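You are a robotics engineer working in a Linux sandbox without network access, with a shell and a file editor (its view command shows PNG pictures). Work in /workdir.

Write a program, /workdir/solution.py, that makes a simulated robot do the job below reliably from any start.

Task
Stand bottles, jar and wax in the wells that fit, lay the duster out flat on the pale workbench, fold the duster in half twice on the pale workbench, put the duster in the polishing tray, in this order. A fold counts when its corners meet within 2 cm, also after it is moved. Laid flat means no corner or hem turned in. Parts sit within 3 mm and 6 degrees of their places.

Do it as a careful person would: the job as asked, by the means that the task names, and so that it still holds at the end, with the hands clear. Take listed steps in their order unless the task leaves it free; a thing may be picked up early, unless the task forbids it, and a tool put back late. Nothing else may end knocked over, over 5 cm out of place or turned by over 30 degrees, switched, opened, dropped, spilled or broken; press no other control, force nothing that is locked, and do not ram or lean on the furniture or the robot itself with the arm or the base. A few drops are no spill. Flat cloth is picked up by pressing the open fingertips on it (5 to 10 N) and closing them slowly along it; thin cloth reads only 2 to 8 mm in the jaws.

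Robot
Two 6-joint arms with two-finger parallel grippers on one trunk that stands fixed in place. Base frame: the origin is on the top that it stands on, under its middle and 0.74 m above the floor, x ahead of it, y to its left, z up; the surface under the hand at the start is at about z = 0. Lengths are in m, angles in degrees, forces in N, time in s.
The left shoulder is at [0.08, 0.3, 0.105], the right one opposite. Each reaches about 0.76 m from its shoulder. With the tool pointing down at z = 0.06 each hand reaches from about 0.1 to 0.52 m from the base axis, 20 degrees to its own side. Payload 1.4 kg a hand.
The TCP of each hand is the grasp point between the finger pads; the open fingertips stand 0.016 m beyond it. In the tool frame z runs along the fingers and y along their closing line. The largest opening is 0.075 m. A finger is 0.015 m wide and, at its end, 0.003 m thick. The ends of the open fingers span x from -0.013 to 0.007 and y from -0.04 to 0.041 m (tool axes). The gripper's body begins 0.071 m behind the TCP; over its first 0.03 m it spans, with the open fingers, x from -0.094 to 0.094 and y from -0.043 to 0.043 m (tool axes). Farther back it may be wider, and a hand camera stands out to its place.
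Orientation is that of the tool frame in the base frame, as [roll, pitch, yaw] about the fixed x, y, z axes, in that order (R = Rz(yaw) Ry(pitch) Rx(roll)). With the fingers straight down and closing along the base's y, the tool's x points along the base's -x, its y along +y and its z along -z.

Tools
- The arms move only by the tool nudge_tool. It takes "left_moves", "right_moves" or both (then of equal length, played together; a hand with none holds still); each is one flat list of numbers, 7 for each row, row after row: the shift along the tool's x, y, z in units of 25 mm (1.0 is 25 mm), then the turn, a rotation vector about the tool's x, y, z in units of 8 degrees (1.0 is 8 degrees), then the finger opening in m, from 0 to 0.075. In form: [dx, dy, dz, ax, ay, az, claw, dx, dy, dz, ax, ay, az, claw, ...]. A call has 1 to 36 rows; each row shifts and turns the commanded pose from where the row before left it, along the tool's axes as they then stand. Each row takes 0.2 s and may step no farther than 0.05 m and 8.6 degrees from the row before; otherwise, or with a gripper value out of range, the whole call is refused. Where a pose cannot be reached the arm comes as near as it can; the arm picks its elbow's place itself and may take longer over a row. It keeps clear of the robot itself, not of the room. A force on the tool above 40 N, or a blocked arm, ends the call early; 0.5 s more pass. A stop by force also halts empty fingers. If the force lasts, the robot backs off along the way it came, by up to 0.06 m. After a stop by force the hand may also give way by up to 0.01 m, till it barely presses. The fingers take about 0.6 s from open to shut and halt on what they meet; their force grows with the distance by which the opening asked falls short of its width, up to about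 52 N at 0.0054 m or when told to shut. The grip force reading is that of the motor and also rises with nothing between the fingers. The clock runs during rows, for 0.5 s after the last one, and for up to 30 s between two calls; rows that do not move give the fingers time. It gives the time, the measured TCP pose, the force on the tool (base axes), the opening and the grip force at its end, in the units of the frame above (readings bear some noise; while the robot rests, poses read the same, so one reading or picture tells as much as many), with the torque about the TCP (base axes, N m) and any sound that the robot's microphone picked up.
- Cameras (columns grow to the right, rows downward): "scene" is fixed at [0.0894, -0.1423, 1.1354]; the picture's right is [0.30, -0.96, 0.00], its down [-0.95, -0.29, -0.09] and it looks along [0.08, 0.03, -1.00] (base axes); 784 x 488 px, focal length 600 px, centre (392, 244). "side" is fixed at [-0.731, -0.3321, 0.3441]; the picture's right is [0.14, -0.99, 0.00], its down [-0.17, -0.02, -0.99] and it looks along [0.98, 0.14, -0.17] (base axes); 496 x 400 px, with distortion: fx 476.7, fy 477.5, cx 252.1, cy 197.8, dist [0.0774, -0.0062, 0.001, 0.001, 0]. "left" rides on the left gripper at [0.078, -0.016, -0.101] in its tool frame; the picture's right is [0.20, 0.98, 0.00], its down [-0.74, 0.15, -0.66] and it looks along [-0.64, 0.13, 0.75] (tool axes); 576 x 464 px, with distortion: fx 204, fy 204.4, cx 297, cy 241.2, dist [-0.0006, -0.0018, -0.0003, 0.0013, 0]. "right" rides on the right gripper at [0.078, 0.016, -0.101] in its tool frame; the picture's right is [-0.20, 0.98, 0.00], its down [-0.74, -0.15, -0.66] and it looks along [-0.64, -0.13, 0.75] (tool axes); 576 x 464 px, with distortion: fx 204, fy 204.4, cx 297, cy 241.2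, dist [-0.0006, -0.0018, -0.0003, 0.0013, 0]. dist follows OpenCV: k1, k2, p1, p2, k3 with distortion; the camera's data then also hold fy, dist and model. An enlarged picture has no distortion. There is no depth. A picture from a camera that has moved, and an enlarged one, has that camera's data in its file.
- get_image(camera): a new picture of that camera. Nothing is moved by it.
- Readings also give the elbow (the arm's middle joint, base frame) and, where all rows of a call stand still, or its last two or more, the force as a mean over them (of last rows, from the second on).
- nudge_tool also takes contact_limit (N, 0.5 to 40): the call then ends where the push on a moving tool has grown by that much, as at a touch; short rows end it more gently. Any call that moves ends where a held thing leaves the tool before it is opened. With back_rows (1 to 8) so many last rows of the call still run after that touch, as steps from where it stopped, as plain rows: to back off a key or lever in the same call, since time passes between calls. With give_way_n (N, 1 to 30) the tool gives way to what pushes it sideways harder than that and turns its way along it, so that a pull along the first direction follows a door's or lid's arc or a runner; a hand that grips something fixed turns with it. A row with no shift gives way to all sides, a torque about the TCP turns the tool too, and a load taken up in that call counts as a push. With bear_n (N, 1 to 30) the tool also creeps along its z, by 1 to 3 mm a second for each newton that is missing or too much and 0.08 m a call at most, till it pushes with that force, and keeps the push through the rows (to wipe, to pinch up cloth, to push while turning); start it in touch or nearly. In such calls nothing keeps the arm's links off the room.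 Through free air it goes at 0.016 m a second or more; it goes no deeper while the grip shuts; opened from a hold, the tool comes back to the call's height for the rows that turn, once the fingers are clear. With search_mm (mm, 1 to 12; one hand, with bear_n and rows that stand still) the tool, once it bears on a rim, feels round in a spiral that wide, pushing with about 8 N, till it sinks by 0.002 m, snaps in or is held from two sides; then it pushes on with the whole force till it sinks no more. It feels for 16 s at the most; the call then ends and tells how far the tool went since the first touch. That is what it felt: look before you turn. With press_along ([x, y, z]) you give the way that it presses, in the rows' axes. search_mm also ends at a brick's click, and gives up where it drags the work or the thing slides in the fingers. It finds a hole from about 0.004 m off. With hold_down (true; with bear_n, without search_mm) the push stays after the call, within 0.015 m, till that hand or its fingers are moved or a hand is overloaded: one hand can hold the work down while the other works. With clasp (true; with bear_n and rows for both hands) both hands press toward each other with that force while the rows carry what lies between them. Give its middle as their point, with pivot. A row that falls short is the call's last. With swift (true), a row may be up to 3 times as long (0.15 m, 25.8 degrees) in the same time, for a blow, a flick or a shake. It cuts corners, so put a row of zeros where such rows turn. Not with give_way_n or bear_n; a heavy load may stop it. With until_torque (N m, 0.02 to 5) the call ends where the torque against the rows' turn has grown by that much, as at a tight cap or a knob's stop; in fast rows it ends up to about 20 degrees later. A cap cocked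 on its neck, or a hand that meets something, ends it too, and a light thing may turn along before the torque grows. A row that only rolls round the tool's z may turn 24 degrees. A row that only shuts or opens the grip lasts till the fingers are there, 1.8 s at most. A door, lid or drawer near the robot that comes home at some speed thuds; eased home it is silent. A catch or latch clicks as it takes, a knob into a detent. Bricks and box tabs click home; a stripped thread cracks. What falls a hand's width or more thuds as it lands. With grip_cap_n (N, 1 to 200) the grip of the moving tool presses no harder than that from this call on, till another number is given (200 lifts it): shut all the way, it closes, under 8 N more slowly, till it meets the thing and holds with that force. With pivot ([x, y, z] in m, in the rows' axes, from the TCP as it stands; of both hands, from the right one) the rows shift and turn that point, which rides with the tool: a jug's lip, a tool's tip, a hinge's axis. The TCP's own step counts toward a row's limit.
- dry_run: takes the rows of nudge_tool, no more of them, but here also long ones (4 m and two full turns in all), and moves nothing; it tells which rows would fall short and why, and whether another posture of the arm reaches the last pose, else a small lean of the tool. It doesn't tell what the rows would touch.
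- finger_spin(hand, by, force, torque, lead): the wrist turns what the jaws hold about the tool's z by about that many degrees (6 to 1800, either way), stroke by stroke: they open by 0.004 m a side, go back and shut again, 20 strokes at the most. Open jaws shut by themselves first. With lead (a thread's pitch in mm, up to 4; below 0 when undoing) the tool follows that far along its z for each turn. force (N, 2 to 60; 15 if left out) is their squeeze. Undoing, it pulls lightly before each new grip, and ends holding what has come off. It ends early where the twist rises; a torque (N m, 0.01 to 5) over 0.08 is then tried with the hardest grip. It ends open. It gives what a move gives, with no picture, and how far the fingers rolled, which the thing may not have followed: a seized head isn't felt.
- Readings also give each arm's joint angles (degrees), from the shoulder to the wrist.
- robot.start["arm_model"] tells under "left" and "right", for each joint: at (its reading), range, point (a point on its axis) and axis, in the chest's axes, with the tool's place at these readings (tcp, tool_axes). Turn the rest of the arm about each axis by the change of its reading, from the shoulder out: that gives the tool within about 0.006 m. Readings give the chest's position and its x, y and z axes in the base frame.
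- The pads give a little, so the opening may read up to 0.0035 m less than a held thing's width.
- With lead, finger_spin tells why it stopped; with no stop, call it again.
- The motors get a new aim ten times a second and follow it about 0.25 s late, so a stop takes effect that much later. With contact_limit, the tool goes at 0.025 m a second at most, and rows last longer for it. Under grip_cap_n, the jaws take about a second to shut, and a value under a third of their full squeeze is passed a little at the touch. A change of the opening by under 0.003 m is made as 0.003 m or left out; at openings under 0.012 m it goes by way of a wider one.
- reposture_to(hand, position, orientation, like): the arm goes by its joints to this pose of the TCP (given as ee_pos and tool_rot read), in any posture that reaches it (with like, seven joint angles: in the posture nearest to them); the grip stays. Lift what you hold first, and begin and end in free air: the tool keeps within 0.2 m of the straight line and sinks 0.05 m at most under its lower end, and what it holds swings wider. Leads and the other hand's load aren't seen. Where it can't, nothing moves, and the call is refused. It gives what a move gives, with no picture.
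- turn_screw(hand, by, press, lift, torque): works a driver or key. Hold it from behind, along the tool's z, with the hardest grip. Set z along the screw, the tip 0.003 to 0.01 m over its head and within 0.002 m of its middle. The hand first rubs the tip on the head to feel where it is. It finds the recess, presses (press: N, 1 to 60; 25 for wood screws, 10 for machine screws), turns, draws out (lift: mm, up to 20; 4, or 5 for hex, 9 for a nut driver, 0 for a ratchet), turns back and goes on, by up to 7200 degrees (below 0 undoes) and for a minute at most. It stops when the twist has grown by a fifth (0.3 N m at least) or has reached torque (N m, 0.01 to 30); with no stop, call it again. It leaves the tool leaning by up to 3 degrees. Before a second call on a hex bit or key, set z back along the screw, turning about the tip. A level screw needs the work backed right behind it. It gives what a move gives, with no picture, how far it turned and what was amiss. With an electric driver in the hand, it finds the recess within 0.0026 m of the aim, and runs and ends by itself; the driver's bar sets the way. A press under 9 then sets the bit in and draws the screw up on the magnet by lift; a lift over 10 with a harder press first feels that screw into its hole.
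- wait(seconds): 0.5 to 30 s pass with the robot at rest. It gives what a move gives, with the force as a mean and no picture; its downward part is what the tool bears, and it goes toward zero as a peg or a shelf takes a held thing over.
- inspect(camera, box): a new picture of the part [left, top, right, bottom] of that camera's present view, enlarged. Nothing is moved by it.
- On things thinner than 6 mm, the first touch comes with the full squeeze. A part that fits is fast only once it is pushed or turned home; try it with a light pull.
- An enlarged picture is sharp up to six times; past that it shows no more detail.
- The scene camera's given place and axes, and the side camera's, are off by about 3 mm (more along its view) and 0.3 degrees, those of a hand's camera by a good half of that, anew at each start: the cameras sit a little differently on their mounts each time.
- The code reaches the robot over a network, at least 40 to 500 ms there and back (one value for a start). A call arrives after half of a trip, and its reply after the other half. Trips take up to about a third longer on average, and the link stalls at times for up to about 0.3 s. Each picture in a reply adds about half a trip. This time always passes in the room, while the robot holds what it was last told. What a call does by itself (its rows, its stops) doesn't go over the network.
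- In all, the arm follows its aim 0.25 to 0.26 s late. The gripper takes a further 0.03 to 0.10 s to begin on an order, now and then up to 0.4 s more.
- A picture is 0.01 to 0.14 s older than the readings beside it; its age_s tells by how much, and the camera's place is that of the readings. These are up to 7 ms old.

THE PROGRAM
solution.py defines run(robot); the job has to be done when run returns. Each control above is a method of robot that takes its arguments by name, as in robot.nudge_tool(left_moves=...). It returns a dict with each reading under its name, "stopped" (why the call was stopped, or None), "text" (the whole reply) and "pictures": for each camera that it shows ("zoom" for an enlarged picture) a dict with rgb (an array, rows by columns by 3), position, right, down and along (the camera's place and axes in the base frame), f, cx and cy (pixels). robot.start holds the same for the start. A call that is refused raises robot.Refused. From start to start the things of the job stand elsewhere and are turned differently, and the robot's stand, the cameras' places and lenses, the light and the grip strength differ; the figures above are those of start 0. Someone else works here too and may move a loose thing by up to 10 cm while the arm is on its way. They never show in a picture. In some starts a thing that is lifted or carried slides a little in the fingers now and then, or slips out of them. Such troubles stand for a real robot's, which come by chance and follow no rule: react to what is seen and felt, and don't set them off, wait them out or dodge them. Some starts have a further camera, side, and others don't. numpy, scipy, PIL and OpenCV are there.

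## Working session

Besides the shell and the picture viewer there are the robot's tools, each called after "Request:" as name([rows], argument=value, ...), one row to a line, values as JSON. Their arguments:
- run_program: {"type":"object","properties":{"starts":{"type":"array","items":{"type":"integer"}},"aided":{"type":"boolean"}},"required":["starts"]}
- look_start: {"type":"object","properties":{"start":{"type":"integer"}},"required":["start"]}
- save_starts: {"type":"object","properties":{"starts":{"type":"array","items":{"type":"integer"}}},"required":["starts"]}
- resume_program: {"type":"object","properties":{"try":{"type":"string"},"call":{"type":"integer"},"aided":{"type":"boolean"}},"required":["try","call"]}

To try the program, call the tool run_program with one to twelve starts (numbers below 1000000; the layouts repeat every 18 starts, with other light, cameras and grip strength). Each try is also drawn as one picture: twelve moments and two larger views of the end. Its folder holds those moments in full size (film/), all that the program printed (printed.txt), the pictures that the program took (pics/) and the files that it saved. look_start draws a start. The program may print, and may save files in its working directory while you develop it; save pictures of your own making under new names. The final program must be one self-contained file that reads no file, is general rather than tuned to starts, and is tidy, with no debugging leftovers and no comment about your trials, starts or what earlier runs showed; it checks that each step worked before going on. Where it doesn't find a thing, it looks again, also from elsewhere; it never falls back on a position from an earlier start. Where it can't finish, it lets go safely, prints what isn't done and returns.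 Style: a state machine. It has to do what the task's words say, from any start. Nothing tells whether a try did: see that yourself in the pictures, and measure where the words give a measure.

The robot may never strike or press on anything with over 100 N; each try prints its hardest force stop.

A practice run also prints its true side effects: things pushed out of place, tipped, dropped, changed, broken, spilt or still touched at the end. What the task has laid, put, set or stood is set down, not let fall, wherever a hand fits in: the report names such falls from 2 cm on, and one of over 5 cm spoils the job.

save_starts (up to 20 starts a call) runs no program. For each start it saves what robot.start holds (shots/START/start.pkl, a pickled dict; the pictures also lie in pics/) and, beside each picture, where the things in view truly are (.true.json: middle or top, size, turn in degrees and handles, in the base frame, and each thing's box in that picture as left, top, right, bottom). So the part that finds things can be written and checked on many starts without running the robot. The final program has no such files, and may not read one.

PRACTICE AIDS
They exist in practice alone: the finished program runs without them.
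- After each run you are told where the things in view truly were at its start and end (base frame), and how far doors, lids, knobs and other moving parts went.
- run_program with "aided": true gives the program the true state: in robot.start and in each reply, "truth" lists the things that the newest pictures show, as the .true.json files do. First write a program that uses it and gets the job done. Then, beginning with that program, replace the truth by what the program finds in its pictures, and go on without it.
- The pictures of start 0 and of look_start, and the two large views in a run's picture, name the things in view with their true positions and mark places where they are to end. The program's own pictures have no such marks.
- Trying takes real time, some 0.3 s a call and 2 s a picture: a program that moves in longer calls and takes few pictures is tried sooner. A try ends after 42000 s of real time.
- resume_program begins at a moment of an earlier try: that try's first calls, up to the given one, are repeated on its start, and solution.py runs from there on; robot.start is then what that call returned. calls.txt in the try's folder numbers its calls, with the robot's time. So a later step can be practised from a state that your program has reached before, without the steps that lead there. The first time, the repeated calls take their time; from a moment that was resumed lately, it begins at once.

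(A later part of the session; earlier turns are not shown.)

```bash
cd /workdir; cat parts/85_fold.py parts/90_job.py
```

```text
# ------------------------------------------- folding the duster and putting it away

HALF, HEM_DEPTH, PACKET = SIDE / 2, 0.03, 0.002
STRIP_X, FOLD_EDGE_Y = 0.215, 0.01
ROLLING, STEADY, FREE, FIXED = (3, 4, 14), (3, 8, 4), (10, 10, 10), (0.01, 0.01, 0.01)


def is_flat(outline):
    return outline.share > 0.92 and Sheet(outline).fits(SIDE, SIDE, 0.012, 0.012, 0.009)


def is_strip(outline):
    return Sheet(outline).fits(SIDE, HALF, 0.012, 0.009, 0.01)


def is_packet(outline):
    return Sheet(outline).fits(HALF, HALF, 0.016, 0.012, 0.012)


class Wish:
    """Where a hand's fingertips are to be, and the tool axes liked there.

    Give tells how readily the hand turns away from these: about the vertical, the closing line and the tool's x.
    """

    def __init__(self, arm, place, R, width=0.0, give=ROLLING):
        self.arm, self.place, self.R, self.width, self.give = arm, place, R, width, np.array(give, float)

    def pitched(self, angle):
        """The turns that swing the fingertips outward by about that angle."""
        turn = self.R.T @ vec(toward(self.arm.bearing(self.place) - 90), 0) * angle
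        return vec(0, turn[1], turn[0]) / self.give * (self.give > 1)

    def pose(self, turns):
        a, b, c = turns * self.give
        R = rot_z(a) @ self.R @ rot_y(b) @ rot_x(c)
        return self.place - R @ FINGERTIP, R


def grant(room, stations):
    """For each station's wishes, the nearest poses that the arms can take side by side."""
    def lacks(wishes, turns):
        parts, balls = [], []
        for wish, own in zip(wishes, turns.reshape(-1, 3)):
            q = wish.arm.joints_for(*wish.pose(own))
            gap = room.clearance(wish.arm, q, wish.width, touching=True, others=False)
            parts += [6 - np.minimum(q - JOINT_LOW, JOINT_HIGH - q), 7 - 1000 * gap]
            balls.append(wish.arm.spheres(q, wish.width))
        return np.maximum(vec(*parts, 32 - 1000 * ball_gap(*balls) if len(balls) == 2 else 0), 0)

    def best(wishes, firsts):
        fits = [least_squares(lambda x: vec(x - 5, 3 * lacks(wishes, x - 5)), first + 5, max_nfev=60, xtol=1e-4, ftol=1e-3)
                for first in firsts]
        return min(fits, key=lambda fit: fit.cost).x - 5

    course, turns, random = [], None, np.random.default_rng(0)
    for wishes in stations:
        if turns is not None:
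            turns = best(wishes, [turns])
        if turns is None or lacks(wishes, turns).max() > 1:
            turns = best(wishes, [vec(*(wish.pitched(angle) for wish in wishes)) + random.normal(0, 1, 3 * len(wishes))
                                  for angle in range(0, 81, 8)])
        if lacks(wishes, turns).max() > 3:
            raise Setback(f"the hands cannot get to {np.round(wishes[0].place, 2)}")
        course.append([wish.pose(own) for wish, own in zip(wishes, turns.reshape(-1, 3))])
    return course


class Folder:
    """Folds the duster by lifting it along the line of the fold and laying it down, and draws it into the tray."""

    def __init__(self, hands):
        self.hands, self.room, self.rig = hands, hands.room, hands.rig
        self.side = self.room.open_side
        self.near, self.far = self.rig.arms[::self.side]

    def fold_sheet(self, outline):
        """The first fold: it leaves a strip that lies across the robot's front with its open edge away."""
        hands, arms = self.hands, self.rig.arms
        right, left = Sheet(outline).ends(vec(0, 1))
        along = unit(left - right)
        spots = outline.on_check_line(left - 0.015 * along, -along), outline.on_check_line(right + 0.015 * along, along)
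        turn, span = heading(spots[0] - spots[1]) - 90, dist(*spots) + 0.004
        pinches = hands.together(*(hands.pinches(arm, spot, turn - 90 * arm.side, PINCH) for arm, spot in zip(arms, spots)))
        if pinches is None:
            raise Setback("the middles of the duster's sides are out of reach")
        hands.take(pinches)
        hands.carry(arms, [bar(np.mean(spots, 0), 0.19, span, (-90, 90), turn)], 0.02)
        stations = (0.29, 0.19), (0.3, 0.16), (0.12, 0.07), (0.05, 0.025), (0, 0.008)
        hands.carry(arms, [bar(vec(STRIP_X + x, 0.025 * self.side), z, span, (-90, 90)) for x, z in stations])
        hands.let_go(arms, 0.02)

    def come_over(self, pinch, height):
        """Bring a hand over its spot, from the side if the other already holds the cloth and has to tilt away."""
        arm, other = pinch.arm, self.rig.other(pinch.arm)
        approach, neighbour = [(0, 0.065)], []
        if other.holding:
            place = vec(other.tip()[:2], 0.025)
            aside = grant(self.room, [[Wish(other, place, upright(other.attitude[0])),
                                       Wish(arm, vec(pinch.spot, 0.012), pinch.R, pinch.width, FIXED)]])[0][0]
            other.follow([aside], step=0.015)
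            other.settle(*aside)
            approach, neighbour = [(0, 0.05), (0.03, 0.07), (0.08, 0.09)], [Wish(other, place, aside[1], give=FIXED)]
        wishes = [Wish(arm, vec(pinch.spot + [0, arm.side * y], z), pinch.R, pinch.width, FREE) for y, z in approach]
        first, *rest = [poses[0] for poses in grant(self.room, [[wish, *neighbour] for wish in wishes])[::-1]]
        self.room.travel(arm, arm.joints_for(*first), pinch.width)
        if arm.follow([*rest, pinch.pose(height)], step=0.015):
            raise Setback("the fingers met something on their way down")
        arm.settle(*pinch.pose(height))

    def upright_pinch(self, arm, spot, yaw, width, **options):
        for lean in sorted(range(-12, 13, 3), key=abs):
            pinch = Pinch(arm, spot, yaw, lean, width, **options)
            if slack(arm.joints_for(*pinch.pose(0.022))) > 3:
                return pinch
        raise Setback(f"the {arm.name} hand cannot stand upright on the duster")

    def ruck(self, pinch, strokes):
        """Take both layers: strokes make them stand up between the fingers, which then close clear of the bench."""
        hands, arm = self.hands, pinch.arm
        self.come_over(pinch, 0.017)
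        for end in strokes:
            arm.hold(OPEN, 3)
            arm.follow([pinch.pose(0.0065)], step=0.008)
            hands.stroke([pinch], closing(OPEN, end, 0.005), 8)
            arm.follow([pinch.pose(0.023)] * 2, step=0.008)
        for aside in (0.005, -0.01, 0.005, 0):
            widths = vec(np.arange(arm.width - 0.004, 0.0125, -0.004), 0, 0, 0)
            arm.hold(widths, len(widths))
            hands.clamp([pinch], 0.0)
            if arm.reading("width") < 0.005 or not aside:
                break
            arm.hold(0.025, 2)
            arm.shift(vec(0, aside, 0))

    def grip_hem(self, pinch):
        """Take an edge of the packet, one finger on the bench and one on the cloth."""
        self.come_over(pinch, 0.022)
        pinch.arm.follow([pinch.pose(0.011)], step=0.008)
        self.hands.stroke([pinch], closing(pinch.width), 6)
        self.hands.clamp([pinch], 0.012)

    def abreast(self, x, span, stations, near_give=ROLLING, far_give=ROLLING):
        """The poses of both hands, one behind the other along x, for stations (y, z, opening)."""
        hands = [(arm, x + span / 2, near_give) if arm is self.near else (arm, x - span / 2, far_give) for arm in self.rig.arms]
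        return grant(self.room, [[Wish(arm, vec(own_x, self.side * y, z), upright(0), width, give) for arm, own_x, give in hands]
                                 for y, z, width in stations])

    def release(self, course, width):
        """Open the fingers while moving on, so that the held edge drops ahead."""
        arms = self.rig.arms
        paths = lines(arms, course, 0.006, 7.5)
        self.rig.play(arms, paths, np.minimum(0.013 + 0.01 * np.arange(len(paths[0])), width))
        for arm in arms:
            arm.holding = False

    def fold_strip(self, outline):
        """The second fold: it leaves a packet with the new fold toward the tray."""
        arms = self.rig.arms
        closed, loose = Sheet(outline).ends(vec(1, 0))
        across = unit(loose - closed)
        outer = self.upright_pinch(self.near, loose - 0.018 * across, heading(across), OPEN)
        inner = self.upright_pinch(self.far, closed + 0.022 * across, heading(across), OPEN)
        (x, y), span = (outer.spot + inner.spot) / 2 * [1, self.side], dist(outer.spot, inner.spot) + 0.003
        lift = [(y, z, 0) for z in (0.04, 0.08, 0.13, 0.175)]
        out = [(0.1, 0.175, 0), (0.18, 0.172, 0), (0.265, 0.168, 0)]
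        lay = [(0.26, 0.153, 0), (0.17, 0.128, 0), (0.11, 0.09, 0), (0.06, 0.045, 0), (0.025, 0.015, 0)]
        leave = [(0.01, 0.02, 0.03), (-0.02, 0.022, 0.03), (-0.045, 0.028, 0.03), (-0.05, 0.07, 0.03)]
        course = self.abreast(x, span, lift + out + lay + leave, STEADY)
        self.ruck(inner, (0.045, 0.022))
        self.ruck(outer, (0.022,))
        for poses, step in ((course[:4] + course[3:4] * 3, 0.02), (course[4:7] + course[6:7] * 3, 0.025), (course[7:-4], 0.017)):
            self.hands.run(arms, lines(arms, poses, step, 7.5))
        self.release(course[-4:], 0.03)

    def loading_place(self, sheet):
        """Where the tray stands to take the packet, and the x of the middle of its free floor there."""
        yaw = self.room.tray.yaw + wrap(90 - self.room.tray.yaw, 180)
        offset = (rot_z(yaw)[:2, :2] @ FREE_FLOOR)[0]
        return vec(0.3 - 0.6 * offset, sheet.ends(vec(0, self.side))[0][1] - 0.155 * self.side, yaw), 0.3 + 0.4 * offset

    def misplacement(self, sheet):
        """The way from where the packet lies to where both hands best reach its fold and the tray can come alongside."""
        return vec(self.loading_place(sheet)[1] - sheet.middle[0], self.side * FOLD_EDGE_Y - sheet.ends(vec(0, self.side))[0][1])

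    def push_packet(self, sheet):
        pinch = next(self.hands.pinches(self.near, sheet.middle, 0, OPEN, self.misplacement(sheet)), None)
        if pinch is None:
            raise Setback("the folded duster is out of reach")
        self.hands.push([pinch])

    def draw_into_tray(self, outline):
        """Take the packet by its fold, draw it over the rim, and lay it on the tray's floor."""
        corners = Sheet(outline).corners
        inner, outer = sorted(corners[np.argsort(self.side * corners[:, 1])[:2]], key=lambda corner: corner[0])
        along, width = unit(outer - inner), HEM_DEPTH + 0.007
        inward = self.side * toward(heading(along) + 90)
        pinches = [self.upright_pinch(arm, outline.edge_from(place, inward) + (HEM_DEPTH - width / 2) * inward, heading(along),
                                      width, drift=inward * width / 2, step=PACKET)
                   for arm, place in ((self.near, outer - 0.021 * along), (self.far, inner + 0.021 * along))]
        (x, y), span = (pinches[0].end + pinches[1].end) / 2 * [1, self.side], dist(pinches[0].end, pinches[1].end) + 0.002
        goal_x, end = self.room.tray.to_base(vec(FREE_FLOOR, 0))[:2] * [1, self.side] - [0, 0.068]
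        lift = self.abreast(x, span, [(y + 0.003, 0.03, 0), (y + 0.01, 0.06, 0)])
        draw = [(stop, 0.065, 0) for stop in np.linspace(y - 0.03, end + 0.03, 5)] + [(end + 0.008, 0.04, 0), (end, 0.024, 0)]
        course = self.abreast(goal_x, span, draw + [(end - 0.01, 0.034, 0.026), (end - 0.02, 0.05, 0.026), (end - 0.02, 0.09, 0.026)])
        for pinch in pinches:
            self.grip_hem(pinch)
        self.hands.run(self.rig.arms, lines(self.rig.arms, lift + course[:-3], 0.015, 7.5))
        self.release(course[-3:], 0.026)

# ------------------------------------------------------------ the state machine

class Job:
    """The states of the job; each does one step, checks what it finds, and names the state that follows."""

    def __init__(self, robot):
        self.rig, self.tray = Rig(robot), Tray(make_containers())
        self.room = Room(self.rig, self.tray)
        self.hands = Hands(self.room)
        self.spreader = self.folder = self.home = None

    def look(self):
        ys = sorted(y * self.room.open_side for y in (-0.17, 0.3))
        return see_duster(self.room, (0.1, ys[0]), (min(self.room.front, 0.56), ys[1]))

    def survey(self):
        rig, room, tray = self.rig, self.room, self.tray
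        scene = rig.picture("scene")
        room.survey(scene)
        if tray.find(scene) < 0.3:
            room.clear_view(patch((0.1, -0.25), (0.55, 0.25)))
            raise Setback("the tray is not to be seen")
        tray.find_containers(scene)
        find_containers(room)
        self.home = vec(tray.middle, tray.yaw)
        return "calibrate"

    def calibrate(self):
        for arm in self.rig.arms:
            if not arm.calibrated:
                find_tray(self.room)
                calibrate(self.room, arm)
        return "stand_containers"

    def stand_containers(self):
        find_containers(self.room)
        if all(map(self.tray.seated, self.tray.containers)):
            return "park_tray"
        errand = next_errand(self.room)
        if errand:
            errand.run()
        else:
            slide_tray(self.room, vec(0.28, 0, self.tray.yaw + 20 * (dist(self.tray.middle, (0.28, 0)) < 0.02)))
        return "stand_containers"

    def park_tray(self):
        room, tray = self.room, self.tray
        if not room.open_side:
            room.open_side = 1 if search_duster(room).middle[1] > 0 else -1
            self.spreader, self.folder = Spreader(self.hands), Folder(self.hands)
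        find_tray(room)
        slide_tray(room, vec(0.28, -0.295 * room.open_side, tray.yaw + wrap(90 - tray.yaw, 180)))
        return "fetch_duster"

    def fetch_duster(self):
        rim = search_duster(self.room).rim
        if abs(rim[:, 1].mean() - self.spreader.centre_y) > 0.17:
            self.spreader.toss(see_duster(self.room, rim.min(0) - 0.02, rim.max(0) + 0.02, level=0.015))
        return "spread_duster"

    def spread_duster(self):
        outline = self.look()
        if abs(outline.rim[:, 1].mean() - self.spreader.centre_y) > 0.22:
            return "fetch_duster"
        if is_flat(outline):
            return "fold_once"
        self.spreader.step(outline)
        return "spread_duster"

    def fold_once(self):
        outline = self.look()
        if not is_flat(outline):
            return "spread_duster"
        self.folder.fold_sheet(outline)
        return "fold_again"

    def fold_again(self):
        outline = self.look()
        if not is_strip(outline):
            return "spread_duster"
        self.folder.fold_strip(outline)
        return "bring_tray"

    def bring_tray(self):
        outline = self.look()
        if not is_packet(outline):
            return "park_tray"
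        sheet = Sheet(outline)
        if (abs(self.folder.misplacement(sheet)) > (0.03, 0.04)).any():
            self.folder.push_packet(sheet)
            return "bring_tray"
        find_tray(self.room)
        slide_tray(self.room, self.folder.loading_place(sheet)[0], 0.008)
        return "stow_duster"

    def stow_duster(self):
        outline = self.look()
        if not is_packet(outline) or self.tray.gap(outline.rim).min() == 0:
            return "return_tray"
        if dist(self.folder.loading_place(Sheet(outline))[0][:2], self.tray.middle) > 0.02:
            return "bring_tray"
        self.folder.draw_into_tray(outline)
        return "return_tray"

    def return_tray(self):
        room, tray = self.room, self.tray
        find_containers(room)
        outline = see_duster(room, tray.outline().min(0)[:2], tray.outline().max(0)[:2], level=FLOOR + 0.004)
        tray.cloth = tray.to_local(np.column_stack([outline.rim, 0 * outline.rim[:, 0]]))[:, :2]
        if not is_packet(outline) or (abs(tray.cloth) > TRAY_INNER + 0.002).any():
            return "park_tray"
        if dist(tray.middle, self.home[:2]) > 0.02 or abs(wrap(tray.yaw - self.home[2])) > 6:
            slide_tray(room, self.home, 0.015)
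            return "return_tray"
        return "done" if all(map(tray.seated, tray.containers)) else "stand_containers"

    def let_go(self):
        """Bring what the hands hold down to the bench, open them, and raise them."""
        rig, held = self.rig, self.hands.holders()
        if held and max(arm.tip()[2] for arm in held) > 0.05:
            middle = np.mean([arm.tip()[:2] for arm in held], 0)
            way = np.clip(middle, (0.2, -0.1), (0.33, 0.1)) - middle
            with contextlib.suppress(Setback):
                self.hands.carry(held, [[vec(arm.tip()[:2] + way, 0.04, *arm.attitude) for arm in held]])
            with contextlib.suppress(Setback):
                rig.rise(held, 0.04 - min(arm.tip()[2] for arm in held), contact_limit=15)
        low = [arm for arm in rig.arms if arm in held or arm.tip()[2] < 0.04]
        if low:
            with contextlib.suppress(Setback):
                self.hands.let_go(low)


# For each state: how often it may be entered, and what is not done if the job ends there.
STATES = {"survey": (3, "nothing is done"),
          "calibrate": (4, "nothing is done"),
          "stand_containers": (16, "the containers are not all in their wells"),
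          "park_tray": (8, "the duster is not laid flat, folded or put away"),
          "fetch_duster": (12, "the duster is not laid flat, folded or put away"),
          "spread_duster": (40, "the duster is not laid flat, folded or put away"),
          "fold_once": (8, "the duster is not folded or put away"),
          "fold_again": (8, "the duster is not folded twice or put away"),
          "bring_tray": (14, "the duster is not in the tray"),
          "stow_duster": (6, "the duster is not in the tray"),
          "return_tray": (10, "the tray is not back in its place")}


def run(robot):
    job, state, entered = Job(robot), "survey", dict.fromkeys(STATES, 0)
    while state != "done":
        entered[state] += 1
        if entered[state] > STATES[state][0]:
            print("Not finished:", STATES[state][1])
            return
        try:
            state = getattr(job, state)()
        except (Setback, robot.Refused) as trouble:
            print(f"{state}: {trouble}")
            job.let_go()
```

```bash
cd /workdir; cat parts/40_room.py; cat dev/w.py dev/f2.py | head -120
```

```text
# ------------------------------------------------------------------- the room

RAISED = [(-35, 75, 60), (-10, 70, 70), (-25, 105, 70), (-10, 35, 65), (20, 45, 70), (-25, 55, 65)]
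BACK_LIMIT, FRONT_LIMIT, SIDE_LIMIT, CLUTTER_TOP, OVERHEAD = -0.17, 0.72, 0.43, 0.28, 0.9


def yellower_than_wood(rgb, bench):
    """How much yellower each cell is than the wood among the bench's cells: cloth is more so, grey things are less."""
    yellow, wood = tints(rgb, 0.7)[2], 0.3
    for window in (0.2, 0.1):
        wood = np.median(np.append(yellow[bench & (abs(yellow - wood) < window)], wood))
    return yellow - wood


def prism_gap(level_gap, z, top):
    return np.hypot(level_gap, np.maximum(z - top, 0))


def ball_gap(ours, theirs):
    return float((np.linalg.norm(ours[0][:, None] - theirs[0], axis=2) - ours[1][:, None] - theirs[1]).min())


class Room:
    """What the arms must keep clear of, and the ways round it."""

    def __init__(self, rig, tray):
        self.rig, self.tray = rig, tray
        self.grid = Grid([-0.25, -1.0], [0.8, 1.0], 0.005)
        self.bare, self.overseen = np.zeros((2, *self.grid.shape), bool)
        self.clutter_gap = np.ones(self.grid.shape)
        self.front, self.open_side = FRONT_LIMIT, 0

    def survey(self, cam):
        """Note what a picture shows of the bench: its bare parts, its front edge and the clutter at its sides."""
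        rgb, seen = self.grid.picture(cam)
        x, y = np.moveaxis(self.grid.places(), -1, 0)
        seen &= np.hypot(x - cam["position"][0], y - cam["position"][1]) < 2.2 * cam["position"][2]
        bench = seen & (self.bare if self.bare.any() else x < 0.45)
        if bench.sum() < 1000:
            return
        bare = ndimage.binary_opening(seen & (yellower_than_wood(rgb, bench) > -0.085), iterations=2)
        overhead = cam["position"][2] > OVERHEAD
        self.overseen |= seen & overhead
        self.bare |= bare & (overhead | ~self.overseen | (abs(y) > SIDE_LIMIT))
        shares = self.bare[:, abs(y[0]) < SIDE_LIMIT].mean(1)
        self.front = float(x[(x[:, 0] > 0.4) & (shares < 0.3) | (x[:, 0] > FRONT_LIMIT), 0][0]) - 0.012
        clutter = ~self.bare & (abs(y) > SIDE_LIMIT + 0.07) & (x < self.front - 0.03)
        self.clutter_gap = ndimage.distance_transform_edt(~ndimage.binary_opening(clutter)) * self.grid.cell

    def clearance(self, arm, q, width=OPEN, touching=False, spare=None, others=True):
        """Least gap between an arm and its surroundings; touching fingers may be at bench or tray."""
        centres, radii = arm.spheres(q, width)
        x, y, z = centres.T
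        low = np.minimum(z, prism_gap(self.tray.gap(centres), z, RIM_TOP))
        low[:4] += touching
        gaps = [low, x - BACK_LIMIT, FRONT_LIMIT - x, np.hypot(x, y) - 0.045,
                prism_gap(self.grid.read(self.clutter_gap, centres), z, CLUTTER_TOP)]
        gaps += [SIDE_LIMIT - side * y for side in (1, -1) if side != self.open_side]
        gaps += [prism_gap(np.maximum(np.hypot(x - t.foot[0], y - t.foot[1]) - t.radius, 0), z, t.foot[2] + t.height)
                 for t in self.tray.containers if t.foot is not None and t is not spare]
        for other in self.rig.arms:
            mount = prism_gap(np.maximum(np.hypot(x - other.axis[0], y - other.axis[1]) - 0.05, 0), z, 0.14)
            plate = np.linalg.norm(np.maximum(abs(centres[:, :2] - other.axis[:2]) - [0.04, 0.1], 0), axis=1)
            gaps += [np.minimum(mount, prism_gap(plate, z, 0.02)) + (np.arange(len(z)) > 19)]
            if others and other is not arm:
                theirs, sizes = other.resting_spheres()
                gaps.append((np.linalg.norm(centres[:, None] - theirs, axis=2) - sizes).min(1) - 0.02)
        wrist_ahead = (chain(arm.axis, q)[2][3] - arm.axis)[:2] @ toward(q[0])
        return float(min((np.min(gaps, 0) - radii).min(), wrist_ahead - 0.005))

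    def route(self, arm, goal, margin):
        """A joint path to the goal that keeps its distance, by way of raised postures if need be."""
        if not arm.fell_short:
            arm.aim = arm.motor_pose()
        start = arm.motor_joints(arm.aim)
        margin = min(margin, *(self.clearance(arm, q, arm.width) - 0.004 for q in (start, goal)))
        leaving, arriving = ([vec(q[0], *posture, 0, q[5]) for posture in RAISED] for q in (start, goal))
        ahead = [vec(bearing, *posture, 0, 0) for bearing in (-20 * arm.side, 0) for posture in RAISED]
        ways = [[]] + [[q] for q in leaving + arriving + ahead] + [[a, b] for a in leaving for b in arriving]
        ways += [[a, b, c] for a, c in zip(leaving, arriving) for b in ahead]
        ways += [[arm.joints_for(*arm.raised(0.06)), *way] for way in ways[:25]]
        legs = {}

        def leg(a, b):
            key = a.tobytes() + b.tobytes()
            if key not in legs:
                path = arm.sweep(a, b)
                legs[key] = path if all(self.clearance(arm, q, arm.width) >= margin for q in path) else None
            return legs[key]

        for stops in sorted(([start, *way, goal] for way in ways), key=lambda s: abs(np.diff(s, axis=0))[:, :5].sum()):
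            if all(leg(a, b) for a, b in zip(stops, stops[1:])):
                return [q for a, b in zip(stops, stops[1:]) for q in leg(a, b)]
        return None

    def travel(self, arm, goal, width=None):
        self.make_way(arm, [goal])
        path = self.route(arm, goal, 0.02 if arm.calibrated else 0.04)
        if path is None:
            raise Setback(f"no free way for the {arm.name} arm")
        if arm.play(path, width):
            raise Setback(f"the {arm.name} arm met something on its way")

    def make_way(self, arm, path, gap=0.05):
        """Send the other arm off if it stands near a path of this one."""
        other = self.rig.other(arm)
        taken = [np.concatenate(part) for part in zip(*(arm.spheres(q, OPEN) for q in path))]
        if ball_gap(taken, other.resting_spheres()) < gap and not other.holding:
            self.stand_aside(other, lambda q: max(gap + 0.03 - ball_gap(taken, other.spheres(q, OPEN)), 0))

    def hidden(self, arm, q, points):
        """Which points the arm hides from the scene camera."""
        centres, radii = arm.spheres(q, arm.width)
        eye = self.rig.scene["position"]
        rays = (points - eye) / np.linalg.norm(points - eye, axis=1, keepdims=True)
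        return (np.linalg.norm(np.cross(rays[:, None], centres - eye), axis=2) < radii + 0.02).any(1)

    def clear_view(self, points):
        """Take the arms out of the scene camera's view of the points; one that is hemmed in waits for the other."""
        waiting = sorted(self.rig.arms, key=lambda arm: arm.tip()[2])
        for arm in waiting:
            if self.hidden(arm, arm.motor_joints(arm.aim), points).any() or arm.tip()[2] < 0.15:
                if not self.stand_aside(arm, lambda q: self.hidden(arm, q, points).mean()) and len(waiting) == 2:
                    self.make_way(arm, [arm.motor_joints()], 0.1)
                    waiting.append(arm)

    def stand_aside(self, arm, cost):
        """Raise an arm to the posture of least cost that it can get to; tells whether there was one."""
        now = arm.motor_joints(arm.aim)
        spots = [vec(arm.side * bearing, *posture, 0, 0) for bearing in range(-50, 111, 10) for posture in RAISED]
        spots = [q for q in spots if self.clearance(arm, q) > 0.03 and arm.side * arm.true_pose(q)[0][1] > 0.12]
        for q in sorted(spots, key=lambda q: cost(q) + abs(q - now).sum() / 20000)[:15]:
            path = self.route(arm, q, 0.02 if arm.calibrated else 0.04)
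            if abs(q - now).max() < 1 or (path and not arm.play(path)):
                return True
        return False

    def arm_mask(self, cam):
        """Where the arms show in a picture of the scene camera."""
        mask = np.zeros(cam["rgb"].shape[:2], np.uint8)
        for arm in self.rig.arms:
            centres, radii = arm.resting_spheres()
            sizes = cam["f"] * (radii + 0.012) / ((centres - cam["position"]) @ cam["along"])
            for pixel, size in zip(project(cam, centres), sizes):
                cv2.circle(mask, tuple(int(v) for v in pixel), int(size), 1, -1)
        return mask


# ---------------------------------------------------------------- calibration

def hand_camera_at(arm, q):
    """The hand camera as it would stand at joint angles q."""
    p, R = arm.true_pose(q)
    return carried(arm.camera, R, p)


def hand_picture(rig, arm):
    arm.hold()
    return arm.true_camera(rig.picture(arm.name), arm.motor_joints())


def in_hand_view(cam, points):
    """Which points show in a hand picture beside and above the fingers."""
    pixels = project(cam, points)
    size = np.array(cam["rgb"].shape[1::-1])
    u, v = (pixels / size).T
    return in_picture(cam, pixels, 10) & ((v < 0.46) | ((abs(u - 0.5) > 0.27) & (v < 0.62)))


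def look_at(room, arm, points):
    """A picture of the points by a hand camera, from where it sees most of them and steeply."""
    random, views = np.random.default_rng(0), []
    for q in random.uniform([-110, -40, 30, 0, -70, -100], [110, 50, 120, 78, 70, 100], (3000, 6)):
        cam = hand_camera_at(arm, q)
        steepness = unit(cam["position"] - points.mean(0))[2]
        views.append((in_hand_view(cam, points).mean() + 0.5 * steepness, q))
    for _, q in sorted(views, key=lambda view: -view[0]):
        if arm.true_pose(q)[0][2] > 0.15 and room.clearance(arm, q, others=False) > 0.04:
            room.make_way(arm, [q])
            if room.route(arm, q, 0.02):
                room.travel(arm, q, OPEN)
                cam = hand_picture(room.rig, arm)
                room.survey(cam)
                return cam
    raise Setback(f"the {arm.name} hand has nowhere to look from")


def tray_views(room, arm, count):
    """Postures, as unlike each other as can be, from which the hand camera sees the tray well."""
    tray, random = room.tray, np.random.default_rng(0)
    wells = np.array([tray.well(thing) for thing in tray.containers])
    views = []
    for _ in range(6000):
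        p = vec(random.uniform(0.1, 0.55), arm.side * random.uniform(-0.12, 0.38), random.uniform(0.11, 0.22))
        bearing = arm.bearing(p)
        R = leaning(bearing + random.uniform(-110, 110), random.uniform(0, 40), bearing + random.uniform(-50, 50))
        q = arm.joints_for(p, R)
        if slack(q) < 4:
            continue
        cam = hand_camera_at(arm, q)
        if (in_hand_view(cam, wells).sum() >= 3 and in_hand_view(cam, tray.outline()).sum() >= 2
                and dist(cam["position"], vec(tray.middle, 0)) < 0.42 and room.clearance(arm, q, others=False) > 0.045):
            views.append((dist(cam["position"], wells.mean(0)), q))
    views = [q for _, q in sorted(views, key=lambda v: v[0])[:max(len(views) // 2, 3 * count)]]
    chosen = views[:1]
    while len(chosen) < min(count, len(views)):
        chosen.append(max(views, key=lambda q: min(dist(q, other) for other in chosen)))
    order = chosen[:1]
    while len(order) < len(chosen):
        order.append(min((q for q in chosen if not any(q is o for o in order)), key=lambda q: dist(q, order[-1])))
    return order


def sight_tray(room, arm):
    """Locate the hand camera by the tray, and learn from that."""
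    cam, q = room.rig.picture(arm.name), arm.motor_joints()
    unsure = len(arm.sightings) < 3
    spread = vec([12] * 3, [3] * 3) if unsure else vec([5] * 3, [1.2] * 3)
    seen, covariance, agreement = room.tray.locate_camera(arm.true_camera(cam, q), arm.pose()[0] + 0.1 * UP,
                                                          spread, unsure)
    if agreement > 0.5:
        arm.learn(cam, q, seen, covariance)
        room.survey(seen)


def calibrate(room, arm):
    """Show the tray to the hand camera from several postures and fit the arm's errors."""
    arm.sightings, arm.errors = [], 0 * arm.errors
    for q in tray_views(room, arm, 9):
        room.make_way(arm, [q])
        if room.route(arm, q, 0.04):
            room.travel(arm, q, OPEN)
            arm.hold()
            sight_tray(room, arm)
    misfit = abs(arm.misfit(arm.errors))[len(arm.errors):]
    if len(arm.sightings) < 5 or np.median(misfit) > 1.5:
        raise Setback(f"the {arm.name} arm could not be calibrated")
    arm.calibrated = True

"""dev wrapper round the real program: logs, overlays, checkpoints"""
from h import *
import core
from core import *
import traceback
class G: rec=None; job=None; t0=time.time(); stop=None
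def log(*a):
    with open('log.txt','a') as f: print(G.rec.n if G.rec else '',*a,file=f)
def mm(a): return str(np.rint(1000*np.asarray(a,float)).astype(int).tolist()).replace(' ','')
def corners():
    d=G.rec.truth.get('duster',{}); return np.array(d.get('own_corners',np.zeros((4,3))))
def gaps():
    C=corners(); return [int(1000*dist(C[i],C[j])) for i,j in itertools.combinations(range(4),2)]
class QuietRec(Rec):
    def __getattr__(s,name):
        if name.startswith('__'): raise AttributeError(name)
        def call(**k):
            rep=getattr(s.r,name)(**k); s.n+=1; s.note(rep); s.last=rep
            if s.save and name in('get_image','inspect'):
                c=list(rep['pictures'].values())[0]; f=f"v{s.n:04d}_{k['camera']}{'z' if name=='inspect' else ''}"
                cv2.imwrite(f+'.png',c['rgb'][...,::-1])
                json.dump({**{a:(b.tolist() if hasattr(b,'tolist') else b) for a,b in c.items() if a!='rgb'},'truth':rep.get('truth'),'r':s.readings},open(f+'.json','w'))
            if name in('nudge_tool','wait'):
                odd=[l for l in rep['text'].split('\n') if l.strip() and not l.startswith(('clock','left_','right_','chest','left joints','right joints','stops so far'))]
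                if odd: log('   !',' | '.join(odd)[:260])
                s.readings={a:b for a,b in rep.items() if a.startswith(('left','right'))}
            return rep
        return call
def wrap_fn(owner,name,after=None,before=None):
    f=getattr(owner,name)
    def g(*a,**k):
        if before: before(*a,**k)
        r=f(*a,**k)
        if after: after(r,*a,**k)
        return r
    g.__name__=name; setattr(owner,name,g)
def overlay(o,*a,**k):
    d=G.rec.truth.get('duster',{}); g=o.grid; im=o.rgb[::-1,::-1,::-1].copy()
    def uv(q): i=g.index(q); return (int(g.shape[1]-1-i[1]),int(g.shape[0]-1-i[0]))
    for k,q in enumerate(d.get('own_corners',[])): cv2.circle(im,uv(q),3,(255,0,0),1); cv2.putText(im,str(k),uv(q),0,0.5,(255,0,0),1)
    for t in o.tips(): cv2.line(im,uv(t.place),uv(t.place+0.02*toward(t.inward)),(0,0,255),1)
    try: s=Sheet(o); fit=f'{mm(s.lengths)} stray {1000*s.stray:.0f} whole {int(s.whole)}'
    except Exception as e: fit=repr(e)
    G.last=(f'o{G.rec.n:04d}.png',im,uv); cv2.imwrite(G.last[0],im)
    log('see',mm(corners()),d.get('lies_open'),'top',d.get('top_z'),'share %.2f'%o.share,fit,gaps())
def note_take(H,P,*a,**k):
    C=corners(); log('take',[(p.arm.name[0],mm(p.spot),int(p.yaw),p.lean,'c%d:%d'%(np.linalg.norm(C[:,:2]-p.spot,axis=1).argmin(),1000*np.linalg.norm(C[:,:2]-p.spot,axis=1).min())) for p in P])
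    if hasattr(G,'last'):
        f,im,uv=G.last
        for p in P:
            a,b=(uv(p.spot+k*p.width/2*toward(p.yaw+90)) for k in(1,-1)); cv2.line(im,a,b,(0,150,0) if p.arm.side>0 else (150,0,150),2)
        cv2.imwrite(f,im)
def install():
    wrap_fn(core,'see_duster',overlay)
    wrap_fn(Hands,'take',lambda r,H,P,*a,**k:log('  widths',[p.arm.reading('width') for p in P]),note_take)
    wrap_fn(Spreader,'lay_outward',before=lambda s,p:log('  outward span %.3f turn %d'%(p.span,p.turn)))
    wrap_fn(Spreader,'lay_inward',before=lambda s,p,*g:log('  inward',*g,'span %.3f turn %d'%(p.span,p.turn)))
    wrap_fn(Errand,'run',before=lambda e:log('errand',e.thing.name,e.arm.name,e.lean,np.round(e.yaws),len(e.stops)))
    wrap_fn(Errand,'insert',lambda r,e:log('  insert',r,mm(e.arm.pose()[0]-e.pose(e.room.tray.well(e.thing),0)[0]),e.arm.reading('width')))
    wrap_fn(Container,'fit_top',lambda r,t,cam,l,top:log('  top',mm(r[0]-top[:2]),'%.2f'%r[1]) if cam['position'][2]<0.5 else 0)
    wrap_fn(core,'find_containers',lambda r,room:log('wells',[mm((t.foot-room.tray.well(t))[:2]) for t in room.tray.containers],mm(room.tray.middle),'%.0f'%room.tray.yaw))
    wrap_fn(core,'slide_tray',lambda r,room,g,*a:log('slid',mm(room.tray.middle),'%.0f'%room.tray.yaw,'front %.3f'%room.front))
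    def peek(tag):
        def f(r,F,*a,**k):
            rig=F.rig; at=np.mean([a.tip() for a in rig.arms if a.tip()[2]<0.25],0)
            pts=np.array([vec(at[:2]+[a*.13,b*.13],z) for a in(-1,1) for b in(-1,1) for z in(0,at[2]+0.03)])
            if 'side' in G.rec.start['pictures']: rig.close_up('side',G.rec.start['pictures']['side'],pts)
            else: rig.close_up('scene',rig.scene,pts)
            log(' ',tag,[a.reading('width') for a in rig.arms],[mm(a.tip()) for a in rig.arms],mm(corners()),gaps())
        return f
    for n in('ruck','grip_hem'): wrap_fn(Folder,n,peek(n))
    wrap_fn(Folder,'release',peek('released'),lambda F,*a:peek('laid')(0,F))
    wrap_fn(Hands,'push',before=lambda H,P:log('push',[(mm(p.spot),mm(p.drift[:2]),p.yaw,p.lean) for p in P]))
    wrap_fn(Spreader,'toss',before=lambda *a:log('toss'))
    for name in STATES:
        def make(name,f=getattr(Job,name)):
            def g(job):
                G.job=job; rec=job.rig.robot; job.rig.robot=None
                pickle.dump((job,name,rec.n,rec.truth),open(f'ck{rec.n:04d}.pkl','wb')); job.rig.robot=rec
                log('==',name,'t=%.0f wall %.0f cpu %.0f'%(rec.clock,time.time()-G.t0,time.process_time()))
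                if name==G.stop: return 'done'
                try: return f(job)
                except Exception as e:
                    log('  XX',repr(e),'<',' < '.join(fr.name for fr in traceback.extract_tb(e.__traceback__)[::-1] if fr.name!='g')); raise
            g.__name__=name; return g
        setattr(Job,name,make(name))
def fresh(robot,stop=None,**limits):
    for k,v in limits.items(): STATES[k]=(v,STATES[k][1])
    G.rec=QuietRec(robot); G.stop=stop; install(); core.run(G.rec); log('end')
def load_job(robot,run,n):
    job,name,n,tr=pickle.load(open(f'/workdir/runs/{run}/ck{n:04d}.pkl','rb')); G.rec=job.rig.robot=QuietRec(robot,n); G.rec.truth=tr; G.job=job
    return job,name
def go(job,state,stop=None,**limits):
    """the program's own loop from a state on"""
    G.stop=stop; entered=dict.fromkeys(STATES,0)
    while state!='done':
        entered[state]+=1
        if entered[state]>limits.get(state,STATES[state][0]): log('limit',state); break
        try: state=getattr(job,state)()
        except (Setback,G.rec.r.Refused) as t: job.let_go()
    log('end')
from w import *
def peek(F,tag,at,size=0.2,top=0.06):
    rig=F.rig; pts=np.array([vec(at[:2]+np.array([a*.11,b*size]),z) for a in(-1,1) for b in(-1,1) for z in(0,top)])
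    if 'side' in G.side: rig.close_up('side',G.side['side'],pts)
    else: rig.close_up('scene',rig.scene,pts)
    log(' ',tag,[float(a.reading('width')) for a in rig.arms],[mm(a.tip()) for a in rig.arms],mm(corners()),gaps())
GIVE=(3,10,4)
def ridge(F,outline,gather=0.07,bias=0.0,force=7,end=0.09):
    sheet=Sheet(outline); right,left=sheet.ends(vec(0,1)); along=unit(left-right); middle=sheet.middle+bias*toward(heading(along)-90)
    P=F.hands.together(*(F.hands.pinches(arm,middle+arm.side*(end+gather/2)*along,heading(along)-90,OPEN,-arm.side*gather/2*along) for arm in F.rig.arms))
    log('ridge',[(mm(p.spot),p.lean) for p in P])
    F.hands.come_down(P)
    steps=np.linspace(0,1,9); F.hands.press(P,vec([0]*9,steps,1,1),None,force)
    peek(F,'pushed',middle)
    F.rig.rise(F.rig.arms,0.07); peek(F,'left',middle)
def wishes(F,spots,z,w,yaw=0): return [Wish(arm,vec(spots[arm is F.near],z),upright(yaw),w,GIVE) for arm in F.rig.arms]
def straddle(F,outline,z=0.02,bias=0.0):
    sheet=Sheet(outline); closed,loose=sheet.ends(vec(1,0)); across=unit(loose-closed); off=vec(0,bias*F.side); arms=F.rig.arms
    spots=[closed+0.022*across+off,loose-0.019*across+off]
```

```bash
cd /workdir; cp -r parts parts_old11; cat dev/ed.py dev/dry.py dev/build.py; sed -n '/^def start/,$p' dev/f2.py | head -30; cat parts/80_spread.py
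```

```text
import re
def sub(f,a,b,n=1):
    p='/workdir/parts/'+f; t=open(p).read(); assert t.count(a)>=1,(f,a); assert n==0 or t.count(a)==n,(f,a,t.count(a)); open(p,'w').write(t.replace(a,b))
def between(f,a,b,new):
    p='/workdir/parts/'+f; t=open(p).read(); i=t.index(a); j=t.index(b,i+1) if b else len(t); open(p,'w').write(t[:i]+new+t[j:])
"""run solution.py against the fake robot from a checkpoint"""
from rp import *
import f2,runpy
def start(robot,run,n):
    job,name,f=resume(run,n); G.side={'side':job.rig.scene}; G.rec.start['pictures']={'scene':job.rig.scene}; install(); return job
f2.start=start
if os.path.exists('/tmp/off/log.txt'): os.remove('/tmp/off/log.txt')
t=time.time(); runpy.run_path('/workdir/solution.py')['run'](None); print('%.0f s cpu, %d rows'%(time.time()-t,G.rec.r.rows))
import glob,sys
src=''.join(open(f).read() for f in sorted(glob.glob('/workdir/parts/*.py')))
open('/workdir/dev/core.py','w').write(src)
if len(sys.argv)>1: open('/workdir/solution.py','w').write(src)
def start(robot,run,n):
    job,name=load_job(robot,run,n); G.side={'side':load(glob.glob(f'/workdir/shots/{run.split("start")[1]}/pics/*side.png')[0])} if glob.glob(f'/workdir/shots/{run.split("start")[1]}/pics/*side.png') else {}
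    G.rec.start=dict(G.rec.start,pictures=dict(G.rec.start.get('pictures',{}),**G.side)); install(); return job
def lag(F,tag,at,pic=True):
    rig=F.rig; pts=np.array([vec(at[:2]+np.array([a*.03,b*.05]),z) for a in(-1,1) for b in(-1,1) for z in(0,0.045)])
    rig.close_up('side',G.side['side'],pts); C=corners(); o=np.argsort(C[:,1]); lo,hi=sorted(o[:2]),sorted(o[2:])
    log('   ',tag,'w',float(F.near.reading('width')),'z',mm(F.near.tip()[2]),'len',mm([C[0,1]-C[1,1],C[3,1]-C[2,1]]),'d',mm((C[0]-C[3])[:2]),mm((C[1]-C[2])[:2]))
def trial(F,spot,yaw,ends,force,z,pace=0.005):
    H,arm=F.hands,F.near; log('trial',mm(spot),ends,force,z); p=F.upright_pinch(arm,spot,yaw,OPEN)
    if arm.tip()[2]>0.1: F.come_over(p,0.014)
    else: arm.hold(OPEN,2); arm.follow([p.pose(0.014)]); arm.settle(*p.pose(0.014))
    arm.follow([p.pose(0.006)],step=0.008); lag(F,'before',spot)
    for end in ends:
        arm.hold(OPEN,3); H.stroke([p],closing(OPEN,end,pace),force); arm.follow([p.pose(z)]*2,step=0.008); lag(F,'stroke',spot)
    ws=vec(np.arange(end-0.008,0.013,-0.008),0,0,0); arm.hold(ws,len(ws)); arm.hold(rows=2,grip_cap_n=40); arm.hold(grip_cap_n=200); lag(F,'shut',spot)
    arm.follow([p.pose(0.06)],step=0.015); lag(F,'up',vec(spot,0)); arm.follow([p.pose(0.012)],step=0.015)
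    for k,w in enumerate((0.025,0.025,0.03)):
        arm.follow([p.pose(0.014)]); arm.hold(w,2); arm.follow([p.pose(0.005)],step=0.008); H.stroke([p],[w]*7+list(np.arange(w,OPEN,0.007))+[OPEN]*2,6)
    arm.follow([p.pose(0.03)],step=0.015); lag(F,'undone',spot)
def come_over(F,pinch,height,hold_z=0.03):
    arm,other,pose=pinch.arm,F.rig.other(pinch.arm),pinch.pose(height)
    ws=[Wish(arm,vec(pinch.spot,0.065),pinch.R,pinch.width,(10,10,10))]
    if other.holding:
        place=vec(other.tip()[:2],hold_z)
        aside=grant(F.room,[[Wish(other,place,upright(other.attitude[0]),give=(3,10,3)),Wish(arm,vec(pinch.spot,0.008),pose[1],pinch.width,FIXED)]])[0][0]
        log('   aside',ang(aside[1])); other.follow([aside],step=0.015); other.settle(*aside); ws.append(Wish(other,place,aside[1],give=FIXED))
    F.room.travel(arm,arm.joints_for(*grant(F.room,[ws])[0][0]),pinch.width)
    arm.follow([pose],step=0.015); arm.settle(*pose)
def ang(Rm):
    yaw=heading(Rm[:,1])-90; roll=np.degrees(np.arcsin(Rm[2,1])); z=rot_z(-yaw)@Rm[:,2]
# --------------------------------------------------------- spreading the duster

PINCH, TAUT, NEAR_HEM = 0.05, 0.37, 0.145


def bar(middle, z, span, yaws, turn=0.0, leans=(0, 0)):
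    """A station for both hands, a span apart on a line that is turned from the y axis."""
    return [vec(middle + side * span / 2 * toward(90 + turn), z, yaw + turn, lean)
            for side, yaw, lean in zip((1, -1), yaws, leans)]


class Pair:
    """Two pinches and the way on which they lift the cloth until it hangs across the robot's front."""

    def __init__(self, pinches, turn, centre_y):
        self.pinches, self.turn, self.centre_y = pinches, turn, centre_y
        self.yaws = [pinch.yaw - turn for pinch in pinches]
        line = pinches[0].end - pinches[1].end
        self.span = np.linalg.norm(line) - 0.004
        middle, goal, slant = pinches[1].end + line / 2, vec(0.37, centre_y), wrap(heading(line) - 90)
        self.lift = [bar(middle + (goal - middle) * t, 0.06 + 0.2 * t, self.span, [y + (turn - slant) * (1 - t) for y in self.yaws],
                         slant * (1 - t), [pinch.lean * (1 - t) for pinch in pinches]) for t in np.linspace(0, 1, 5)]

    def at(self, x, z):
        return bar(vec(x, self.centre_y), z, self.span, self.yaws)


class Spreader:
    """Gets the duster flat by lifting it again and again by two tips of its outline and laying it out."""

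    def __init__(self, hands):
        self.hands, self.room, self.rig = hands, hands.room, hands.rig
        self.random = np.random.default_rng(0)
        self.centre_y = 0.03 * self.room.open_side
        self.laid_outward = False

    def tip_pinches(self, arm, outline, tip, turn):
        """The pinches that an arm can make at a tip, each with its cost."""
        options = []
        for yaw, cost in ((-90, 0), (-45, 0.5), (0, 0.7), (45, 1.2)):
            yaw = turn + arm.side * yaw
            spot, closing = outline.spot(tip, yaw, PINCH), toward(yaw + 90)
            if spot is not None:
                drift = PINCH / 2 * np.clip(2 * closing @ toward(tip.inward), -1, 1) * closing
                options += [(cost + abs(pinch.lean) / 30 + dist(spot, tip.place) / 0.02, pinch)
                            for pinch in self.hands.pinches(arm, spot, yaw, PINCH, drift)]
        return options

    def plan_pair(self, outline, stretch):
        """The best way for the two hands to take a stretch by its ends, or None."""
        hands, options = self.hands, []
        for tips in (stretch.ends, stretch.ends[::-1]):
            turn = wrap(heading(tips[0].place - tips[1].place) - 90)
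            if abs(turn) < 110:
                choices = [self.tip_pinches(arm, outline, tip, turn) for arm, tip in zip(self.rig.arms, tips)]
                cost = abs(turn) / 45 + 2 * (outline.share > 0.8) * (stretch.outward @ toward(turn) > 0)
                options += [(a + b + cost, turn, left, right) for (a, left), (b, right) in itertools.product(*choices)]
        options = (option for option in sorted(options, key=lambda option: option[0]) if hands.apart(option[2:]))
        for _, turn, *pinches in itertools.islice(options, 4):
            pair = Pair(pinches, turn, self.centre_y)
            try:
                hands.course(self.rig.arms, [[vec(p.end, 0.01, p.yaw, p.lean) for p in pinches], *pair.lift, pair.at(0.24, 0.03)])
                return pair
            except Setback:
                continue
        return None

    def step(self, outline):
        """Lift and lay the duster once, in the way that promises most."""
        def merit(stretch):
            return stretch.merit - 2 * self.laid_outward * stretch.outward[0] + self.random.normal(0, 0.2)

        for stretch in sorted(outline.stretches(), key=merit, reverse=True)[:10]:
            pair = self.plan_pair(outline, stretch)
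            if pair:
                self.laid_outward = False
                flipped = stretch.outward @ toward(pair.turn) > 0
                self.hands.take(pair.pinches)
                self.hang(pair)
                if flipped and outline.share > 0.7 and pair.span > 0.28:
                    return self.lay_outward(pair)
                return self.lay_inward(pair, not flipped and pair.span > 0.26)
        self.laid_outward = False
        return self.toss(outline)

    def hang(self, pair):
        """Lift the cloth, draw it taut between the hands, and shake it out."""
        hands, arms = self.hands, self.rig.arms
        hands.carry(arms, [*pair.lift, pair.at(0.43, 0.42)])
        reached = pair.span
        while reached > pair.span - 0.015 and pair.span < TAUT:
            pair.span += 0.025
            hands.carry(arms, [pair.at(0.43, 0.42)])
            reached = dist(arms[0].tip(), arms[1].tip())
        pair.span = reached + 0.004
        hands.carry(arms, [pair.at(0.43, 0.42)])
        hands.shake(arms, 3)

    def lay_outward(self, pair):
        """Lay the cloth away from the robot, which leaves its free hem flat and near."""
        end = min(self.room.front - 0.04, 0.56)
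        stations = (0.29, 0.36), (0.28, 0.325), (0.42, 0.25), (end, 0.1), (end, 0.02)
        self.hands.carry(self.rig.arms, [pair.at(*station) for station in stations])
        self.hands.let_go(self.rig.arms)
        self.laid_outward = True

    def lay_inward(self, pair, gently):
        """Draw the cloth toward the robot, over the bench's edge if there is one, which opens what is folded under."""
        hands, arms, front = self.hands, self.rig.arms, self.room.front
        end = NEAR_HEM + PINCH + 0.008
        stations = [(front + 0.06, 0.35), (front + 0.07, 0.2), (front - 0.05, 0.1), (front - 0.15, 0.06)]
        if front > 0.64:
            stations = [(0.63, 0.36), (0.63, 0.325), (0.42, 0.21)]
        hands.carry(arms, [pair.at(*station) for station in (*stations, (end + 0.07, 0.045))])
        landing = gently and hands.together(*(
            hands.pinches(arm, at[:2] - drift, at[3], PINCH, drift) for arm, at, pinch in zip(arms, pair.at(end, 0), pair.pinches)
            for drift in [(rot_z(-pair.turn) @ pinch.drift)[:2]]))
        if landing:
            self.land(landing)
        else:
            hands.carry(arms, [pair.at(end, 0.015)])
            hands.let_go(arms)

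    def land(self, pinches):
        """Set held corners down so that they point the right way, unroll them, and draw the hem straight."""
        rig, arms = self.rig, self.rig.arms

        def pose(pinch, back, z, tilt):
            poses = ((vec(pinch.end + [back, 0], z) - R @ FINGERTIP, R) for R in (rot_y(t) @ pinch.R for t in range(tilt, -1, -4)))
            return next((pose for pose in poses if slack(pinch.arm.joints_for(*pose)) > 2), pinch.pose(z, 1))

        stations = (0.022, 0.035, 28), (0.012, 0.01, 28), (0, 0.007, 0)
        self.hands.run(arms, lines(arms, [[pose(pinch, *station) for pinch in pinches] for station in stations], 0.01, 5))
        self.hands.undo(pinches)
        rig.follow(arms, [[(p + [-0.015, arm.side * 0.008, 0], R) for arm in arms for p, R in [arm.aimed()]]], step=0.005,
                   bear_n=5, press_along=downward(pinches))
        rig.rise(arms, 0.04)
        overhang = NEAR_HEM + SIDE + 0.008 - self.room.front
        if overhang > 0.004:
            self.draw_in(vec(-overhang, -0.4 * overhang * self.room.open_side))

    def draw_in(self, way):
        """Slide the flat cloth toward the robot, where the bench is too short for it."""
        both = self.hands.together(*(
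            [pinch for yaw in (0, -45, -90) for pinch in self.hands.pinches(
                arm, vec(NEAR_HEM + 0.05, self.centre_y + arm.side * 0.12), arm.side * yaw, 0.04, way)] for arm in self.rig.arms))
        if both:
            self.hands.push(both)

    def toss(self, outline):
        """Lift the duster with one hand, shake it out, and lay it down between the arms."""
        hands, side = self.hands, 1 if outline.middle[1] > -0.1 * self.room.open_side else -1
        arm = self.rig.arms[side < 0]
        room_for_fingers = np.minimum(outline.depth[outline.mask], 0.03) + np.minimum(self.room.grid.read(self.room.clutter_gap, outline.cells), 0.1) / 3
        merits = room_for_fingers + self.random.uniform(0, 0.006, len(outline.cells))
        pinches = (pinch for spot in outline.cells[np.argsort(-merits)[:4000:40]] for turn in (0, 45, -45, 90, -90)
                   for pinch in hands.pinches(arm, spot, arm.bearing(spot) + turn, 0.06))
        pinch = next(pinches, None)
        if pinch is None:
            raise Setback("no place on the duster is within reach")
        hands.take([pinch])
        roll, start = pinch.yaw - arm.bearing(pinch.spot), pinch.spot
        raised = arm.axis[:2] + max(arm.radius(start), 0.3) * toward(arm.bearing(start))

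        def station(place, z):
            return [vec(place, z, arm.bearing(place) + roll, 0)]

        swing = [arm.axis[:2] + 0.42 * toward(angle) for angle in np.linspace(arm.bearing(start), -50 * side, 5)]
        hands.carry([arm], [[vec(start, 0.12, pinch.yaw, pinch.lean)], station(raised, 0.33), *(station(place, 0.55) for place in swing)])
        hands.shake([arm], 3)
        hands.carry([arm], [station(vec(0.33, self.centre_y + y * side), z) for y, z in ((-0.12, 0.5), (-0.11, 0.3), (0.14, 0.03))])
        hands.let_go([arm])
```

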